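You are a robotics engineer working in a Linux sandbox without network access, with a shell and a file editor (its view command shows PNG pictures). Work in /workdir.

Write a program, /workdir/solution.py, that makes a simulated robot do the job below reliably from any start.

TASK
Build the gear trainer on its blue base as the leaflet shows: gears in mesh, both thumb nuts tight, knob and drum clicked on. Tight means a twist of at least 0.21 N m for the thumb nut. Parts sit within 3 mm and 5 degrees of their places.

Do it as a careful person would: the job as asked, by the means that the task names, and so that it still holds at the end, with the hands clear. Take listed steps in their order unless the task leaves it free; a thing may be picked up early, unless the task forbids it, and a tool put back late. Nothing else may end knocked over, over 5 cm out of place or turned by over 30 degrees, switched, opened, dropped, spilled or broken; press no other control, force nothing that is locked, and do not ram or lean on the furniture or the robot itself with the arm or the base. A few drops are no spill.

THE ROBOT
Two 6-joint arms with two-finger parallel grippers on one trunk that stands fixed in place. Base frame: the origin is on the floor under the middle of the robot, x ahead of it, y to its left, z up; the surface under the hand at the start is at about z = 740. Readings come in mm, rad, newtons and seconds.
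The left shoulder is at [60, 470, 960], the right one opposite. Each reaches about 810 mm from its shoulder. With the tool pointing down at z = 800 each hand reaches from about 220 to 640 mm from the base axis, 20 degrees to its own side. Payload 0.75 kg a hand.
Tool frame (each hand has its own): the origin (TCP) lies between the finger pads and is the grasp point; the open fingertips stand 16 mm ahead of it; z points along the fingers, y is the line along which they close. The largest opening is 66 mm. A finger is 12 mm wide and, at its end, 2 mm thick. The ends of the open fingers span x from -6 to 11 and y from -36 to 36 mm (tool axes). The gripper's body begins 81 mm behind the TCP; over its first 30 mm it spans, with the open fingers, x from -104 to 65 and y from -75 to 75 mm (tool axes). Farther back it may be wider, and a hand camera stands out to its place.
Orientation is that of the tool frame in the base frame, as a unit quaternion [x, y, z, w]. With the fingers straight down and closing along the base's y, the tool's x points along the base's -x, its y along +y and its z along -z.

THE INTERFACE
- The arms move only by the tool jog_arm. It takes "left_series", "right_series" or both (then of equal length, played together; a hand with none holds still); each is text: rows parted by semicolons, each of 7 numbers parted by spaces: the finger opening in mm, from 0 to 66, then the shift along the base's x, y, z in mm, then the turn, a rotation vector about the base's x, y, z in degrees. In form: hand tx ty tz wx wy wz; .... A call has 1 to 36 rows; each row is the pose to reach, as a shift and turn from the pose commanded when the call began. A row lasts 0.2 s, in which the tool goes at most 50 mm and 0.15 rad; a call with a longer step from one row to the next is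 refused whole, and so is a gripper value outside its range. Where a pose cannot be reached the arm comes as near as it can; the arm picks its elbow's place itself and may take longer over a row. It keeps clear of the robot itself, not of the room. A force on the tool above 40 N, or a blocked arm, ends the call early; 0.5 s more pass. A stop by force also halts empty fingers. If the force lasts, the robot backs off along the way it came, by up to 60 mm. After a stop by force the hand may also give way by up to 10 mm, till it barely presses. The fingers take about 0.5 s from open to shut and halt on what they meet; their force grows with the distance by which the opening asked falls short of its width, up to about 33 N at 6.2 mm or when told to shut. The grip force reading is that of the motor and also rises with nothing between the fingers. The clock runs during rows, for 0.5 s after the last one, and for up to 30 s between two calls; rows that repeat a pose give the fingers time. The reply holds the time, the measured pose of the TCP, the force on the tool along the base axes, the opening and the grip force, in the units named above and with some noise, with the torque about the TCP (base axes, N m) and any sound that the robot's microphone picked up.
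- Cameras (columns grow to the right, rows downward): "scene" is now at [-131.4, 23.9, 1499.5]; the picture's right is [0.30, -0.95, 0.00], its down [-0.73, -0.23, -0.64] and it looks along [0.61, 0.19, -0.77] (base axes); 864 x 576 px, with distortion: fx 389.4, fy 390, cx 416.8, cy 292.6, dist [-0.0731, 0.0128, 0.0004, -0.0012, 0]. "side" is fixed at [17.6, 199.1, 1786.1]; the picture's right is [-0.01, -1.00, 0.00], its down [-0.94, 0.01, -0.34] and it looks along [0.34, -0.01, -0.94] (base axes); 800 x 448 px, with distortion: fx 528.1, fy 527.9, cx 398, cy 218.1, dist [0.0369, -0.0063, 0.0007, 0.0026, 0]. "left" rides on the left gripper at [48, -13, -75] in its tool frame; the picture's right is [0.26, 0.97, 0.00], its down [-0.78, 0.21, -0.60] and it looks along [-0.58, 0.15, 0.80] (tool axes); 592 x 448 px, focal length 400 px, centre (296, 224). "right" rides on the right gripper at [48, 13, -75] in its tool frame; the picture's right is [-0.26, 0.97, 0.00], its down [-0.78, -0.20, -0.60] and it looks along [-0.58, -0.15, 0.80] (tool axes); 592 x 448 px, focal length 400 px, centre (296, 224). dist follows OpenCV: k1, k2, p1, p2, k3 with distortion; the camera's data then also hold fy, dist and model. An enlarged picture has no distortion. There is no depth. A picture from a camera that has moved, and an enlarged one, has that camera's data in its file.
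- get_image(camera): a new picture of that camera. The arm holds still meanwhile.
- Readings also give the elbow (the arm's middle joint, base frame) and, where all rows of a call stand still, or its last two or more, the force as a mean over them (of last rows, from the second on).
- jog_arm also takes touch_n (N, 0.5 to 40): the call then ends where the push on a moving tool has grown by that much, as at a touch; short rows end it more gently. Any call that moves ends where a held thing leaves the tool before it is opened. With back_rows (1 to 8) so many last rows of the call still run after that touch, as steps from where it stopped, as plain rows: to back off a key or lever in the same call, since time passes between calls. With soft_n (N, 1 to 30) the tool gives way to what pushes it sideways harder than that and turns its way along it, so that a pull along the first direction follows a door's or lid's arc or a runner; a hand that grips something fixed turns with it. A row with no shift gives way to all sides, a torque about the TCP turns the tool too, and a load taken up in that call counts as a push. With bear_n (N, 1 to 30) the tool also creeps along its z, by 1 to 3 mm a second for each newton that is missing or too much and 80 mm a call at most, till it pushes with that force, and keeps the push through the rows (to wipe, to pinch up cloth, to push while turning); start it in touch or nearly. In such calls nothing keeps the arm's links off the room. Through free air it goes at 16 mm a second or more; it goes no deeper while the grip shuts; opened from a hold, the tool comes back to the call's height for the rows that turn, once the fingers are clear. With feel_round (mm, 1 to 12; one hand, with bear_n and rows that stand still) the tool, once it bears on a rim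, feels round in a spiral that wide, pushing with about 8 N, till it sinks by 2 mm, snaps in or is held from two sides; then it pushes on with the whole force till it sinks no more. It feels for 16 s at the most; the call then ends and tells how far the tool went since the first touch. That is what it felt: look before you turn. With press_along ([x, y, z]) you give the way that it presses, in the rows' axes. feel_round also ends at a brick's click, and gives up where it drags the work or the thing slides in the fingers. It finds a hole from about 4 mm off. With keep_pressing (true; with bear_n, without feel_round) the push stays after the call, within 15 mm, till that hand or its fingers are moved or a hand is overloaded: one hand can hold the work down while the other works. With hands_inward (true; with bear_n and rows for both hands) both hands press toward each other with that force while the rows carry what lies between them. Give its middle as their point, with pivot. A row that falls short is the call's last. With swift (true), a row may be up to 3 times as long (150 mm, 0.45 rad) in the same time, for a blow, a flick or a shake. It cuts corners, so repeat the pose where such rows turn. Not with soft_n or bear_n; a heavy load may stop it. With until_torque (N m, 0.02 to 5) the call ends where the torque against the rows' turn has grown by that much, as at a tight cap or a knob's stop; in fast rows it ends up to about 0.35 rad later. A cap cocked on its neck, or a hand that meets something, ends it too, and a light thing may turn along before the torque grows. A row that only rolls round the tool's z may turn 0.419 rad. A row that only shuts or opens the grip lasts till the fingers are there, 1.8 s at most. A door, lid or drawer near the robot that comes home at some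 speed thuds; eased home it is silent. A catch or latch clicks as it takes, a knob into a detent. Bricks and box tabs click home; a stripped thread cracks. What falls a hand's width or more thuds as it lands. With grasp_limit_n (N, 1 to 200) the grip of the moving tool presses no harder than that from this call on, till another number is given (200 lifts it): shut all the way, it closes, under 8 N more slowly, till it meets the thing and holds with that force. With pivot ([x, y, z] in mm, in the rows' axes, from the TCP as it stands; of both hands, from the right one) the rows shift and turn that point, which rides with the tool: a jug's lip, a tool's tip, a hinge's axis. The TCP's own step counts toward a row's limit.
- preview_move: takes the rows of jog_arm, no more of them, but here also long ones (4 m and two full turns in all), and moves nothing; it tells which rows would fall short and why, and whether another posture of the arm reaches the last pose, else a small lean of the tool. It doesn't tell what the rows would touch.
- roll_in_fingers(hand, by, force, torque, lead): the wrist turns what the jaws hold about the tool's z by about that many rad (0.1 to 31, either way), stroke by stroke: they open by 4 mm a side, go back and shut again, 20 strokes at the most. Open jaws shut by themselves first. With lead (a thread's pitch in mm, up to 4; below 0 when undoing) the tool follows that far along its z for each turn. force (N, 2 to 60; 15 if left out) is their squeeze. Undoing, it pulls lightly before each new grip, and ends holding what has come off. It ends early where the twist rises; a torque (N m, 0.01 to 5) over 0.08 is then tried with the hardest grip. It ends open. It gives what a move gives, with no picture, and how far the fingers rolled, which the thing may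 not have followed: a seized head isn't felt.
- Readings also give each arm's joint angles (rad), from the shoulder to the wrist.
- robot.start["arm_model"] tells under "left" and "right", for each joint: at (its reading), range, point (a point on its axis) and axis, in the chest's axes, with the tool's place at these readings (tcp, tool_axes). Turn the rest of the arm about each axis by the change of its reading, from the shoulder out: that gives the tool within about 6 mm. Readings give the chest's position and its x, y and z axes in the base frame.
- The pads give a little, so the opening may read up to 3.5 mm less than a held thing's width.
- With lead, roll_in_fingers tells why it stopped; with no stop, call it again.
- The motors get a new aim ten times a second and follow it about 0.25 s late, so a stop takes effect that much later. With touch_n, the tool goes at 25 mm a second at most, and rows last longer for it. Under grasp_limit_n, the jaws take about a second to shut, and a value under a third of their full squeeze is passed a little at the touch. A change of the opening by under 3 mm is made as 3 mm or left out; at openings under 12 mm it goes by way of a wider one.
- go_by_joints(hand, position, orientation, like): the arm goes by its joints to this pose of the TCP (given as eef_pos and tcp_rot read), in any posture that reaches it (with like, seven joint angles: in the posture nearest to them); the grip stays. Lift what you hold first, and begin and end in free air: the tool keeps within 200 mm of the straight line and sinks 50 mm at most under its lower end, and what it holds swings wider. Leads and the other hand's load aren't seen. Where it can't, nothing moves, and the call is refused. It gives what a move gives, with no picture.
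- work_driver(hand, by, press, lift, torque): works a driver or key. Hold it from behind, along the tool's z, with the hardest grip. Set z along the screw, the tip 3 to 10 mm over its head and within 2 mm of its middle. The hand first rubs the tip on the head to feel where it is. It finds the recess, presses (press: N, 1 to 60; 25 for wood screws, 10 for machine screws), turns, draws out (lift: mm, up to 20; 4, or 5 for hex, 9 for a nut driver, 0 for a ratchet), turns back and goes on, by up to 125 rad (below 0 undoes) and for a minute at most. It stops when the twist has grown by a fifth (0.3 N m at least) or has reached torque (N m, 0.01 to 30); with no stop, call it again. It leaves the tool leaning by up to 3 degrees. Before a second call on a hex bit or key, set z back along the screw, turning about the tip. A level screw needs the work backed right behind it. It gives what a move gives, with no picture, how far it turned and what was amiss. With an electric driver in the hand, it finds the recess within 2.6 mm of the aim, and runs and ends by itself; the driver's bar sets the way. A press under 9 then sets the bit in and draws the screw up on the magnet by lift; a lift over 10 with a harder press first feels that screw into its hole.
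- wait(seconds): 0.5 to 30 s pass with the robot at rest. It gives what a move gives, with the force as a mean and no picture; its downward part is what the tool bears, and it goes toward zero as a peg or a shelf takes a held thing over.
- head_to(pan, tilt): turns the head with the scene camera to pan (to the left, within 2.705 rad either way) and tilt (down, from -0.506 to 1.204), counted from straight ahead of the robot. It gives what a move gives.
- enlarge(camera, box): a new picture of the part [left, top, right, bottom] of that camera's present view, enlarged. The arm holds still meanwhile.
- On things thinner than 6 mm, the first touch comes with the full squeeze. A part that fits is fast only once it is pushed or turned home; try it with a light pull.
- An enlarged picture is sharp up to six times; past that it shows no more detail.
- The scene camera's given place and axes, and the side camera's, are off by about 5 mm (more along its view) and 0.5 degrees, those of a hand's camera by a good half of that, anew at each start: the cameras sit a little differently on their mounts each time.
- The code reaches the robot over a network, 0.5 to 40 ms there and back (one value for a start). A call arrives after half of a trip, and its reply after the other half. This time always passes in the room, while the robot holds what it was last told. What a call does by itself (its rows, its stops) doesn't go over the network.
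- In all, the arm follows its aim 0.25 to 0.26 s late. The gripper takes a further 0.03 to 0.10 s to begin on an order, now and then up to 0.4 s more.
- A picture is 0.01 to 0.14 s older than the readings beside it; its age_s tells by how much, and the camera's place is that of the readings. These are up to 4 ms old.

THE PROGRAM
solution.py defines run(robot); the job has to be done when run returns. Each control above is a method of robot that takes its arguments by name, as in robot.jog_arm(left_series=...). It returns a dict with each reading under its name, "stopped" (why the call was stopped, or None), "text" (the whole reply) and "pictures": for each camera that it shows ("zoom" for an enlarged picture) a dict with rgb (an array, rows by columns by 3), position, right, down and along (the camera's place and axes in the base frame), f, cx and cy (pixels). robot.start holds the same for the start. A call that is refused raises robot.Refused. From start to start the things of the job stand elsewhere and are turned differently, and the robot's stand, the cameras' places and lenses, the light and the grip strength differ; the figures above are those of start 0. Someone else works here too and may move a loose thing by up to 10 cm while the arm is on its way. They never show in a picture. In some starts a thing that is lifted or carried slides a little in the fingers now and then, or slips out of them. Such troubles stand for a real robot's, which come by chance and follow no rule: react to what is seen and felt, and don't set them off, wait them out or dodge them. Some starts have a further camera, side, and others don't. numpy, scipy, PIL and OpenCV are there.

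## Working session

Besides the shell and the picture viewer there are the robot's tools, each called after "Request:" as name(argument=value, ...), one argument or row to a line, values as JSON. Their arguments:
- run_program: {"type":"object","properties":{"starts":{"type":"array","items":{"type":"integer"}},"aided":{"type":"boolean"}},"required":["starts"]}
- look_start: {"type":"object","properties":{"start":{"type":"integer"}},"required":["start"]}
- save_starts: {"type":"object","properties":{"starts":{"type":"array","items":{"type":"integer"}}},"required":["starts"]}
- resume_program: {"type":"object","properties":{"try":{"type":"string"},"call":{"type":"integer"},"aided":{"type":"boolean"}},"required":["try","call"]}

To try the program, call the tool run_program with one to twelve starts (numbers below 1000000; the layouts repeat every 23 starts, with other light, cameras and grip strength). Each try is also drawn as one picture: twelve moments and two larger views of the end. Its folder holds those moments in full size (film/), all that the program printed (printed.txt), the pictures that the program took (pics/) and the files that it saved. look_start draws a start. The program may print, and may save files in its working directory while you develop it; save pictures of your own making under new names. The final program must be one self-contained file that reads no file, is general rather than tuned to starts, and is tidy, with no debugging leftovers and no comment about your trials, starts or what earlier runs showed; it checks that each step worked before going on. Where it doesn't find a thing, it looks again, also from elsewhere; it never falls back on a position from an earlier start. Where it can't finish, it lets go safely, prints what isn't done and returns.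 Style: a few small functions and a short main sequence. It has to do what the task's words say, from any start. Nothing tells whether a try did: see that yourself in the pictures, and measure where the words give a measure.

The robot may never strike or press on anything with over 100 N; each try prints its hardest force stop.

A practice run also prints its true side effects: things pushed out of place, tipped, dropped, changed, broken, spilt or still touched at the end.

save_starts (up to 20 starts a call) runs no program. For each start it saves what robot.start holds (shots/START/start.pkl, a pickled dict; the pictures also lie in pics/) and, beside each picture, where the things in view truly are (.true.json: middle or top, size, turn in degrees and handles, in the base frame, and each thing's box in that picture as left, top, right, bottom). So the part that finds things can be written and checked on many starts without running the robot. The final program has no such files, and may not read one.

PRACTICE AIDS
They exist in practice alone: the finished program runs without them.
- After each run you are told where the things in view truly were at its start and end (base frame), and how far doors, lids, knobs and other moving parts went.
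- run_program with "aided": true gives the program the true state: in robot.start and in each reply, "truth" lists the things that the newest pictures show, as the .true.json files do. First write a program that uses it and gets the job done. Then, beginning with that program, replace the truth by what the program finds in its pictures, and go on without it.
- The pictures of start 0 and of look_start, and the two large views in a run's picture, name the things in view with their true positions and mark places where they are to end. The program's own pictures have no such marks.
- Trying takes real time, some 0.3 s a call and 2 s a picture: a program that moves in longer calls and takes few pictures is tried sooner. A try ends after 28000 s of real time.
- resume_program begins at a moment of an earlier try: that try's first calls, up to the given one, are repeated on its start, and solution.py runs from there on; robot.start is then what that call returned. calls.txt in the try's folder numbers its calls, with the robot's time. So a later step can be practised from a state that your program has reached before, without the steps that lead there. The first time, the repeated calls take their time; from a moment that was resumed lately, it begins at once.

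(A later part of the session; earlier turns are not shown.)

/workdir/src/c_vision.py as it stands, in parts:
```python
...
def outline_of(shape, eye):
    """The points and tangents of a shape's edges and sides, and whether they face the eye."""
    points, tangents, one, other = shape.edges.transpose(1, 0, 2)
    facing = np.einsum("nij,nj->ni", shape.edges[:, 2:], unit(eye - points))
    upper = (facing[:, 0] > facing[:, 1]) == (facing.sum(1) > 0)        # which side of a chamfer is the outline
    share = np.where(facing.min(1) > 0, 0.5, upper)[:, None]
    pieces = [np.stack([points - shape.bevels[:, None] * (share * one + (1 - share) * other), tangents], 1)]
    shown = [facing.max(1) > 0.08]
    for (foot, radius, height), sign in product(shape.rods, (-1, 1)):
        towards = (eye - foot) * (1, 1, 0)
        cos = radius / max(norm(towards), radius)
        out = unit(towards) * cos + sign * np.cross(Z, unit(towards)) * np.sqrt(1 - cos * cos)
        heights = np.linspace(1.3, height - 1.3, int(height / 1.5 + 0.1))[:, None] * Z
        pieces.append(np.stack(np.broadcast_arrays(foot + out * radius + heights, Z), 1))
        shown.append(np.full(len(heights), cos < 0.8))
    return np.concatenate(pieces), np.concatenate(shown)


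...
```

View /tmp/a.png

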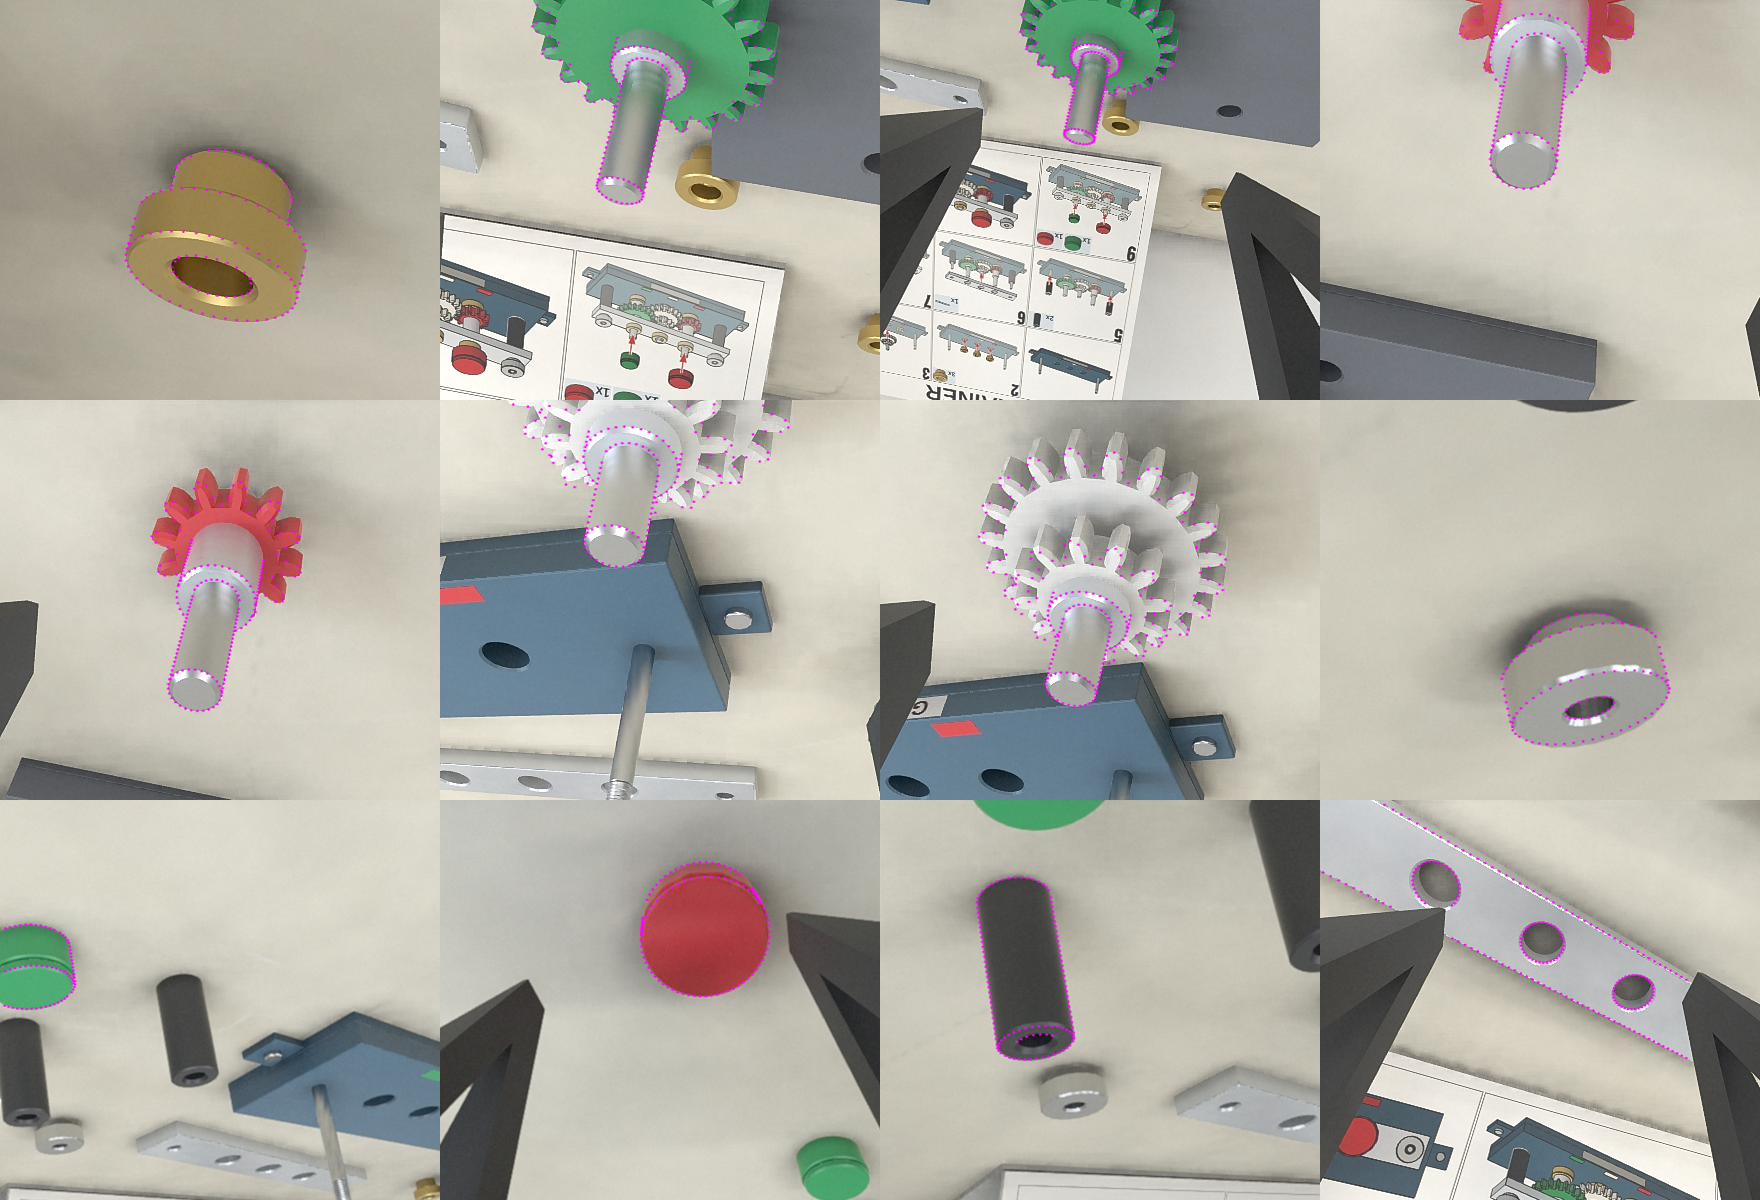

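```bash
cd /workdir; sed -i 's/share = np.where(facing.min(1) > 0, 0.5, upper)\[:, None\]/share = np.where(facing.min(1) > 0, abs(one[:, 2]), upper)[:, None]/' src/c_vision.py; python dev/cal5.py | grep -v '^   \[0\. '
```

```text
brass bush 9 [0.74, 0.78, 0.79, 0.68, 0.67, 0.77, 0.28, 0.77, 0.73]
agree 0.76 n 939
   [13.   17.    9.01  8.84  6.25  0.75  1.14  0.92] 
green gear shaft 3 [0.75, 0.7, 0.69]
agree 0.8 n 638
   [85.    5.95  1.12 10.02 16.   50.32  0.84 34.   43.29 -3.99  2.45  0.    2.51  0.95] 
red gear shaft 5 [0.71, 0.74, 0.79, 0.73, 0.73]
agree 0.8 n 961
   [85.    6.01  0.96 10.   16.   50.6   0.85 19.   28.7  -4.43  2.12  0.06  2.51  1.11] 
white gear shaft 4 [0.59, 0.57, 0.61, 0.54]
agree 0.65 n 919
   [72.    5.98  1.16  9.94 16.   50.3   0.85 19.   28.43 34.   44.38 -4.27  2.38 -0.02  2.39  0.91] 
thumb nut 2 [0.23, 0.46]
agree 0.43 n 207
   [14.   14.    9.2   4.91  4.36  0.34  1.06  0.76] 
output drum 3 [0.64, 0.68, 0.22]
agree 0.56 n 256
   [16.   17.    0.99  0.51] 
hand knob 1 [0.68]
agree 0.76 n 105
   [21.   17.    1.18  0.81] 
spacer pillar 6 [0.66, 0.74, 0.72, 0.51, 0.73, 0.77]
agree 0.8 n 666
   [10.   43.    4.5   0.44  1.57] 
bearing bridge 1 [0.87]
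agree 0.91 n 217
   [120.    17.97  10.     9.3    0.64 104.09   4.48  47.92] 
```

```bash
cd /workdir && ls -la . src dev runs
```

```text
.:
total 44
drwxr-xr-x  9 agent agent 4096 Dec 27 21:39 .
drwxr-xr-x 22 root  root  4096 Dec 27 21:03 ..
drwxr-xr-x  3 agent agent 4096 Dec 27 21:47 dev
drwxr-xr-x  3 agent agent 4096 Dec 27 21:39 old
drwxr-xr-x  2 agent agent 4096 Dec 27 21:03 pics
drwxr-xr-x 27 agent agent 4096 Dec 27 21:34 runs
drwxr-xr-x 14 agent agent 4096 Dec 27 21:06 shots
-rw-r--r--  1 agent agent 1505 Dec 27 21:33 solution.py
drwxr-xr-x  2 agent agent 4096 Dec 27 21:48 src
drwxr-xr-x  3 agent agent 4096 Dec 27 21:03 start0

dev:
total 80
drwxr-xr-x 3 agent agent 4096 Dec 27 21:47 .
drwxr-xr-x 9 agent agent 4096 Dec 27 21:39 ..
drwxr-xr-x 2 agent agent 4096 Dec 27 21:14 __pycache__
-rw-r--r-- 1 agent agent 4304 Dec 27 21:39 cal2.py
-rw-r--r-- 1 agent agent 4117 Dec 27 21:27 cal3.py
-rw-r--r-- 1 agent agent 2907 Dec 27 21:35 cal4.py
-rw-r--r-- 1 agent agent 4161 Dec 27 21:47 cal5.py
-rw-r--r-- 1 agent agent 2137 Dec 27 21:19 calib.py
-rw-r--r-- 1 agent agent 1611 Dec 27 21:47 calib2.py
-rw-r--r-- 1 agent agent  443 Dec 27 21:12 cam.py
-rw-r--r-- 1 agent agent  590 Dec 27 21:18 dbg.py
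-rw-r--r-- 1 agent agent  624 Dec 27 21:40 dbg2.py
-rw-r--r-- 1 agent agent 2751 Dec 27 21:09 kin.py
-rw-r--r-- 1 agent agent  185 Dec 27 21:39 load.py
-rw-r--r-- 1 agent agent  192 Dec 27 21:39 load0.py
-rw-r--r-- 1 agent agent  639 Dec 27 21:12 mont.py
-rw-r--r-- 1 agent agent 1902 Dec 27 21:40 offline.py

runs:
total 108
drwxr-xr-x 27 agent agent 4096 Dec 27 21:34 .
drwxr-xr-x  9 agent agent 4096 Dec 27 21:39 ..
drwxr-xr-x  4 agent agent 4096 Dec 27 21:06 002_start0
drwxr-xr-x  4 agent agent 4096 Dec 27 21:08 003_start0
drwxr-xr-x  4 agent agent 4096 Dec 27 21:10 004_start0
drwxr-xr-x  4 agent agent 4096 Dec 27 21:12 005_start0
drwxr-xr-x  4 agent agent 4096 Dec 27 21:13 006_start0
drwxr-xr-x  4 agent agent 4096 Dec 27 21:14 007_start0
drwxr-xr-x  4 agent agent 4096 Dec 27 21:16 008_start0
drwxr-xr-x  4 agent agent 4096 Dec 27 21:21 009_start4
drwxr-xr-x  4 agent agent 4096 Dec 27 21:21 009_start5
drwxr-xr-x  4 agent agent 4096 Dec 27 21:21 009_start7
drwxr-xr-x  4 agent agent 4096 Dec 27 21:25 010_start2
drwxr-xr-x  4 agent agent 4096 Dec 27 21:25 010_start3
drwxr-xr-x  4 agent agent 4096 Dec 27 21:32 011_start2
drwxr-xr-x  4 agent agent 4096 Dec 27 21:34 012_start0
drwxr-xr-x  4 agent agent 4096 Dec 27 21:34 012_start1
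drwxr-xr-x  4 agent agent 4096 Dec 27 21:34 012_start10
drwxr-xr-x  4 agent agent 4096 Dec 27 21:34 012_start11
drwxr-xr-x  4 agent agent 4096 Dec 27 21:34 012_start2
drwxr-xr-x  4 agent agent 4096 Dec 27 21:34 012_start3
drwxr-xr-x  4 agent agent 4096 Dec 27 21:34 012_start4
drwxr-xr-x  4 agent agent 4096 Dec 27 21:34 012_start5
drwxr-xr-x  4 agent agent 4096 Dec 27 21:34 012_start6
drwxr-xr-x  4 agent agent 4096 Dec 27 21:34 012_start7
drwxr-xr-x  4 agent agent 4096 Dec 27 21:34 012_start8
drwxr-xr-x  4 agent agent 4096 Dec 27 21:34 012_start9

src:
total 48
drwxr-xr-x 2 agent agent  4096 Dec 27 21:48 .
drwxr-xr-x 9 agent agent  4096 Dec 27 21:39 ..
-rw-r--r-- 1 agent agent  2006 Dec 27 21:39 a_geometry.py
-rw-r--r-- 1 agent agent  5575 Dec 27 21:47 b_shapes.py
-rw-r--r-- 1 agent agent  3457 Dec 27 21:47 b_things.py
-rw-r--r-- 1 agent agent 11699 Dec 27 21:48 c_vision.py
-rw-r--r-- 1 agent agent 10169 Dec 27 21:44 d_bench.py
```

```bash
cd /workdir && cat src/a_geometry.py src/b_shapes.py src/b_things.py
```

```text
"""Builds the gear trainer with two soft arms, guided by model-based vision.

Lengths are in mm. Poses are 4 x 4 matrices in the robot's base frame. A part's own frame has its
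origin in the middle of its underside, and z points up when the part is the right way up.
"""
from dataclasses import dataclass, replace
from itertools import product

import cv2
import numpy as np
from numpy import radians as rad
from numpy.linalg import inv, norm
from scipy.spatial import ConvexHull
from scipy.spatial.transform import Rotation

# ---------------------------------------------------------------- geometry

X, Y, Z = np.eye(3)
HANDS = ("left", "right")
SIDE = {"left": -1, "right": 1}
TABLE = 740.0


def turn(vector):
    return cv2.Rodrigues(np.asarray(vector, float))[0]


def turn_of(rotation):
    return Rotation.from_matrix(rotation[:3, :3]).as_rotvec()


def pose(rotation=None, place=(0, 0, 0)):
    result = np.eye(4)
    result[:3, 3] = place
    if rotation is not None:
        result[:3, :3] = rotation
    return result


def shift(x, y, z):
    return pose(place=(x, y, z))


def spin(axis, degrees):
    return pose(turn(axis * rad(degrees)))


def apply(frame, points):
    return np.asarray(points, float) @ frame[:3, :3].T + frame[:3, 3]


def unit(vectors):
    return vectors / np.maximum(norm(vectors, axis=-1, keepdims=True), 1e-9)


def angle(a, b):
    return np.degrees(np.arctan2(norm(np.cross(a, b)), np.dot(a, b)))


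def turn_between(a, b):
    return turn(unit(np.cross(a, b)) * rad(angle(a, b)))


def nudged(frame, step, about):
    """The frame turned by step[3:] about a point and shifted by step[:3]."""
    rotation = turn(step[3:])
    return pose(rotation, about + step[:3] - rotation @ about) @ frame


def step_between(old, new, about):
    change = new @ inv(old)
    return np.r_[apply(change, about) - about, turn_of(change)]


def circle(count, phase=0.0):
    a = np.arange(count) * 2 * np.pi / count + phase
    return np.c_[np.cos(a), np.sin(a), np.zeros(count)]


# ---------------------------------------------------------------- shapes

class Shape:
    """A kind of rigid thing as the cameras see it: edges, round rods, convex solids and colour spots."""

    def __init__(self, name, colour=None, count=1, tilts=(0,), period=0, holds=()):
        self.name, self.colour, self.count = name, colour, count
        self.tilts = tilts                    # in which it can lie, in degrees from upright
        self.period = period                  # the turn after which it looks the same; 0 if it is round
        self.holds = holds                    # where to pinch it: y, z, bite of the fingertips, width
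        self.edges = np.zeros((0, 4, 3))      # point, tangent, normals of the two faces
        self.bevels = np.zeros(0)             # by how much each edge is chamfered
        self.rods = []                        # foot, radius, height
        self.solids, self.pieces = [], []     # face planes, and corners, of each convex piece
        self.corners = np.zeros((0, 3))
        self.deck = None                      # height of a flat top that parts can fall on
        self.spots = np.zeros((0, 2, 3))      # points that have its colour, and their normals

    @property
    def heart(self):
        return (self.spots[:, 0] if len(self.spots) else self.corners).mean(0)

    def add_edges(self, points, tangent, one, other, bevel=0.0):
        self.edges = np.concatenate([self.edges, np.stack(np.broadcast_arrays(points, tangent, one, other), 1)])
        self.bevels = np.r_[self.bevels, [bevel] * len(points)]
        return self

    def line(self, a, b, one, other, gap=2.0):
        a, b = np.asarray(a, float), np.asarray(b, float)
        count = int(norm(b - a) / gap + 0.77) or 1
        along = (np.arange(count)[:, None] + 0.5) / count
        return self.add_edges(a + along * (b - a), unit(b - a), one, other)

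    def outline(self, points, normal, gap=2.0):
        for a, b in zip(points, np.roll(points, -1, 0)):
            self.line(a, b, normal, normal, gap)
        return self

    def paint(self, points, normal):
        self.spots = np.concatenate([self.spots, np.stack(np.broadcast_arrays(points, normal), 1)])
        return self

    def solid(self, points):
        points = np.asarray(points, float)
        self.solids.append(np.unique(ConvexHull(points).equations.round(5), axis=0))
        self.pieces.append(points)
        self.corners = np.concatenate(self.pieces)
        return self

    def drum(self, radius, low, high, at=(0, 0, 0)):
        ring = circle(12) * radius + at
        return self.solid(np.r_[ring + low * Z, ring + high * Z])

    def box(self, low, high, gap=None):
        """A box; with a gap, its edges are sampled too, all but those of its underside."""
        corners = np.array(list(product(*zip(low, high))), float)
        middle = corners.mean(0)
        for a, b in product(corners, repeat=2) if gap else ():
            if np.count_nonzero(b - a) == 1 and (b - a).sum() > 0 and b[2] > low[2]:
                faces = np.diag(np.sign(a - middle))[a == b]
                self.line(a, b, *faces, gap)
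        return self.solid(corners)

    def rings(self, profile, at=(0, 0, 0)):
        """The corner circles of a turned profile that runs anticlockwise in (radius, height, chamfer)."""
        profile = np.array(profile, float)
        normals = unit(np.diff(profile[:, :2], axis=0) @ [[0, -1], [1, 0]])
        for (radius, height, bevel), one, other in zip(profile[1:-1], normals, normals[1:]):
            out = circle(int(radius * 2.5 + 12.1))
            if one[0] * other[1] < one[1] * other[0]:       # a hollow corner shows with its wall
                one = other = max(one, other, key=lambda n: abs(n[0]))
            self.add_edges(out * radius + height * Z + at, np.cross(Z, out),
                           out * one[0] + one[1] * Z, out * other[0] + other[1] * Z, bevel)
        return self

    def turned(self, profile, at=(0, 0, 0), painted=True):
        for (r0, z0, _), (r1, z1, _) in zip(profile, profile[1:]):
            if r0 == r1 and z1 > z0:
                self.rods.append((np.add(at, z0 * Z), r0, z1 - z0))
                self.drum(r0, z0, z1, at)
                for height in np.linspace(z0, z1, int((z1 - z0) / 6) + 3)[1:-1] if painted else ():
                    self.paint(circle(10) * r0 + height * Z + at, circle(10))
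            elif z0 == z1 and abs(r0 - r1) > 3 and painted:
                self.paint(circle(20) * (r0 + r1) / 2 + z0 * Z + at, Z * np.sign(r0 - r1))
        return self.rings(profile, at)

    def hole(self, at, radius, bevel):
        return self.rings([(radius + 9, 0, 0), (radius, 0, bevel), (radius, -9, 0)], at)

    def gear(self, teeth, low, high):
        pitch = 1.5 * teeth
        tooth = np.array([(-4.1, -2.2), (0, -2.2), (2.3, -0.95), (2.3, 0.95), (0, 2.2), (-4.1, 2.2)]) + (pitch, 0)
        rim = np.concatenate([out * tooth[:, :1] + np.cross(Z, out) * tooth[:, 1:] for out in circle(teeth)])
        for height, normal in ((low, -Z), (high, Z)):
            self.outline(rim + height * Z, normal, 4.0)
            self.paint(circle(teeth) * (pitch - 5) + height * Z, normal)
        self.paint(circle(teeth) * (pitch + 2) + (low + high) / 2 * Z, circle(teeth))
        return self.drum(pitch + 2, low, high)


@dataclass(eq=False)
class Thing:
    shape: Shape
    frame: np.ndarray
    loose: bool = False

    @property
    def heart(self):
        return apply(self.frame, self.shape.heart)

    @property
    def tilt(self):
        return angle(self.frame[:3, 2], Z)


# ---------------------------------------------------------------- the kit

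PITCH, STUD = 48.0, 104.0       # from the middle of the base to the outer shafts and to the studs


def bolted_block(shape, x, y, z):
    shape.deck = z
    shape.box((-x, -y, 0), (x, y, z), 3.0).box((-12, y, 0), (12, y + 22, 3), 3.0)
    return shape.box((-12, -y - 22, 0), (12, -y, 3), 3.0)


def base_shape():
    shape = bolted_block(Shape("base", "blue"), 45, 125, 16)
    for y in (-PITCH, 0, PITCH):
        mark = np.array([(-4.15, -9.15, 0), (4.15, -9.15, 0), (4.15, 9.15, 0), (-4.15, 9.15, 0)])
        shape.hole((0, y, 16), 9.15, 0).outline(mark + (-37.8, y, 16), Z, 1.0)
    for y in (-STUD, STUD):
        shape.turned([(4, 16, 0), (4, 83.3, 0.9), (0, 83.3, 0)], (0, y, 0), painted=False)
    return shape.paint(list(product((-22, 22), range(-120, 121, 20), [16])), Z)


def rack_shape():
    shape = bolted_block(Shape("rack"), 70, 60, 20.5)
    for x, y in RACK_HOLES:
        shape.hole((x, y, 20.5), 6.5, 0)
    return shape


def leaflet_shape():
    face = np.array([(0, -211, 1), (0, 211, 1), (152, 211, 262), (152, -211, 262)], float)
    return Shape("leaflet").outline(face, unit(Z - 1.7 * X), 4.0).solid(np.r_[face, face[:2] + 304 * X])


def bridge_shape():
    holds = [(y, 5, 3.5, 36) for y in (0, -24, 24, -76, 76)]
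    shape = Shape("bridge", "grey", period=180, holds=holds).box((-18, -120, 0), (18, 120, 10), 3.0)
    for y, radius in ((-STUD, 4.37), (-PITCH, 9.25), (0, 9.25), (PITCH, 9.25), (STUD, 4.37)):
        shape.hole((0, y, 10), radius, 0.8)
    return shape.paint(list(product((-13, 13), range(-110, 111, 20), [10])), Z)


def shaft_shape(name, colour, length, tilts, period):
    holds = [(0, min(length - 10, 68), 9, 12)] + [(0, 41, 6, 20)] * (colour == "red")
    profile = [(0, 0, 0), (6, 0, 1.2), (6, 16, 0), (10, 16, 0.6), (10, 50.3, 0.6), (6, 50.3, 0), (6, length, 1.2),
               (0, length, 0)]
    return Shape(name, colour, 1, tilts, period, holds).turned(profile, painted=False)


def flanged_shape(name, colour, count, bore, boss, step, flange, height):
    profile = [(bore, 5, 0), (bore, 0, 1), (boss, 0, 1), (boss, step, 0), (flange, step, 1), (flange, height, 1),
               (bore, height, 1), (bore, height - 5, 0)]
    holds = [(0, (step + height) / 2, 3.5, 2 * flange)]
    return Shape(name, colour, count, (0, 90, 180), 0, holds).turned(profile)


def cap_shape(name, colour, radius):
    profile = [(6, 5, 0), (6, 0, 1), (radius, 0, 1), (radius, 17, 1), (0, 17, 0)]
    return Shape(name, colour, 1, (0, 90, 180), 0, [(0, 9, 5, 2 * radius)]).turned(profile)


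RACK_HOLES = ((45, 0), (-45, 38), (-45, -38))
BASE, RACK, LEAFLET, BRIDGE = base_shape(), rack_shape(), leaflet_shape(), bridge_shape()
BUSH = flanged_shape("bush", "brass", 6, 6.17, 8.8, 9, 13, 17)
NUT = flanged_shape("thumb nut", "grey", 2, 4.3, 8.65, 5, 14, 14)
WHITE = shaft_shape("white gear", "grey", 72, (0, 36, 126), 90).gear(20, 19, 29).gear(12, 34, 44)
RED = shaft_shape("red gear", "red", 85, (0, 104, 76), 30).gear(12, 19, 29)
GREEN = shaft_shape("green gear", "green", 85, (0, 52, 124), 18).gear(20, 34, 44)
PILLAR = Shape("pillar", "black", 2, (0, 90), 0, [(0, 35, 7, 20)]).turned(
    [(4.25, 5, 0), (4.25, 0, 1), (10, 0, 1), (10, 43, 1), (4.25, 43, 1), (4.25, 38, 0)])
KNOB, DRUM = cap_shape("knob", "red", 21), cap_shape("drum", "green", 16)
GEARS = (WHITE, RED, GREEN)
PARTS = (BUSH, *GEARS, PILLAR, BRIDGE, NUT, KNOB, DRUM)
```

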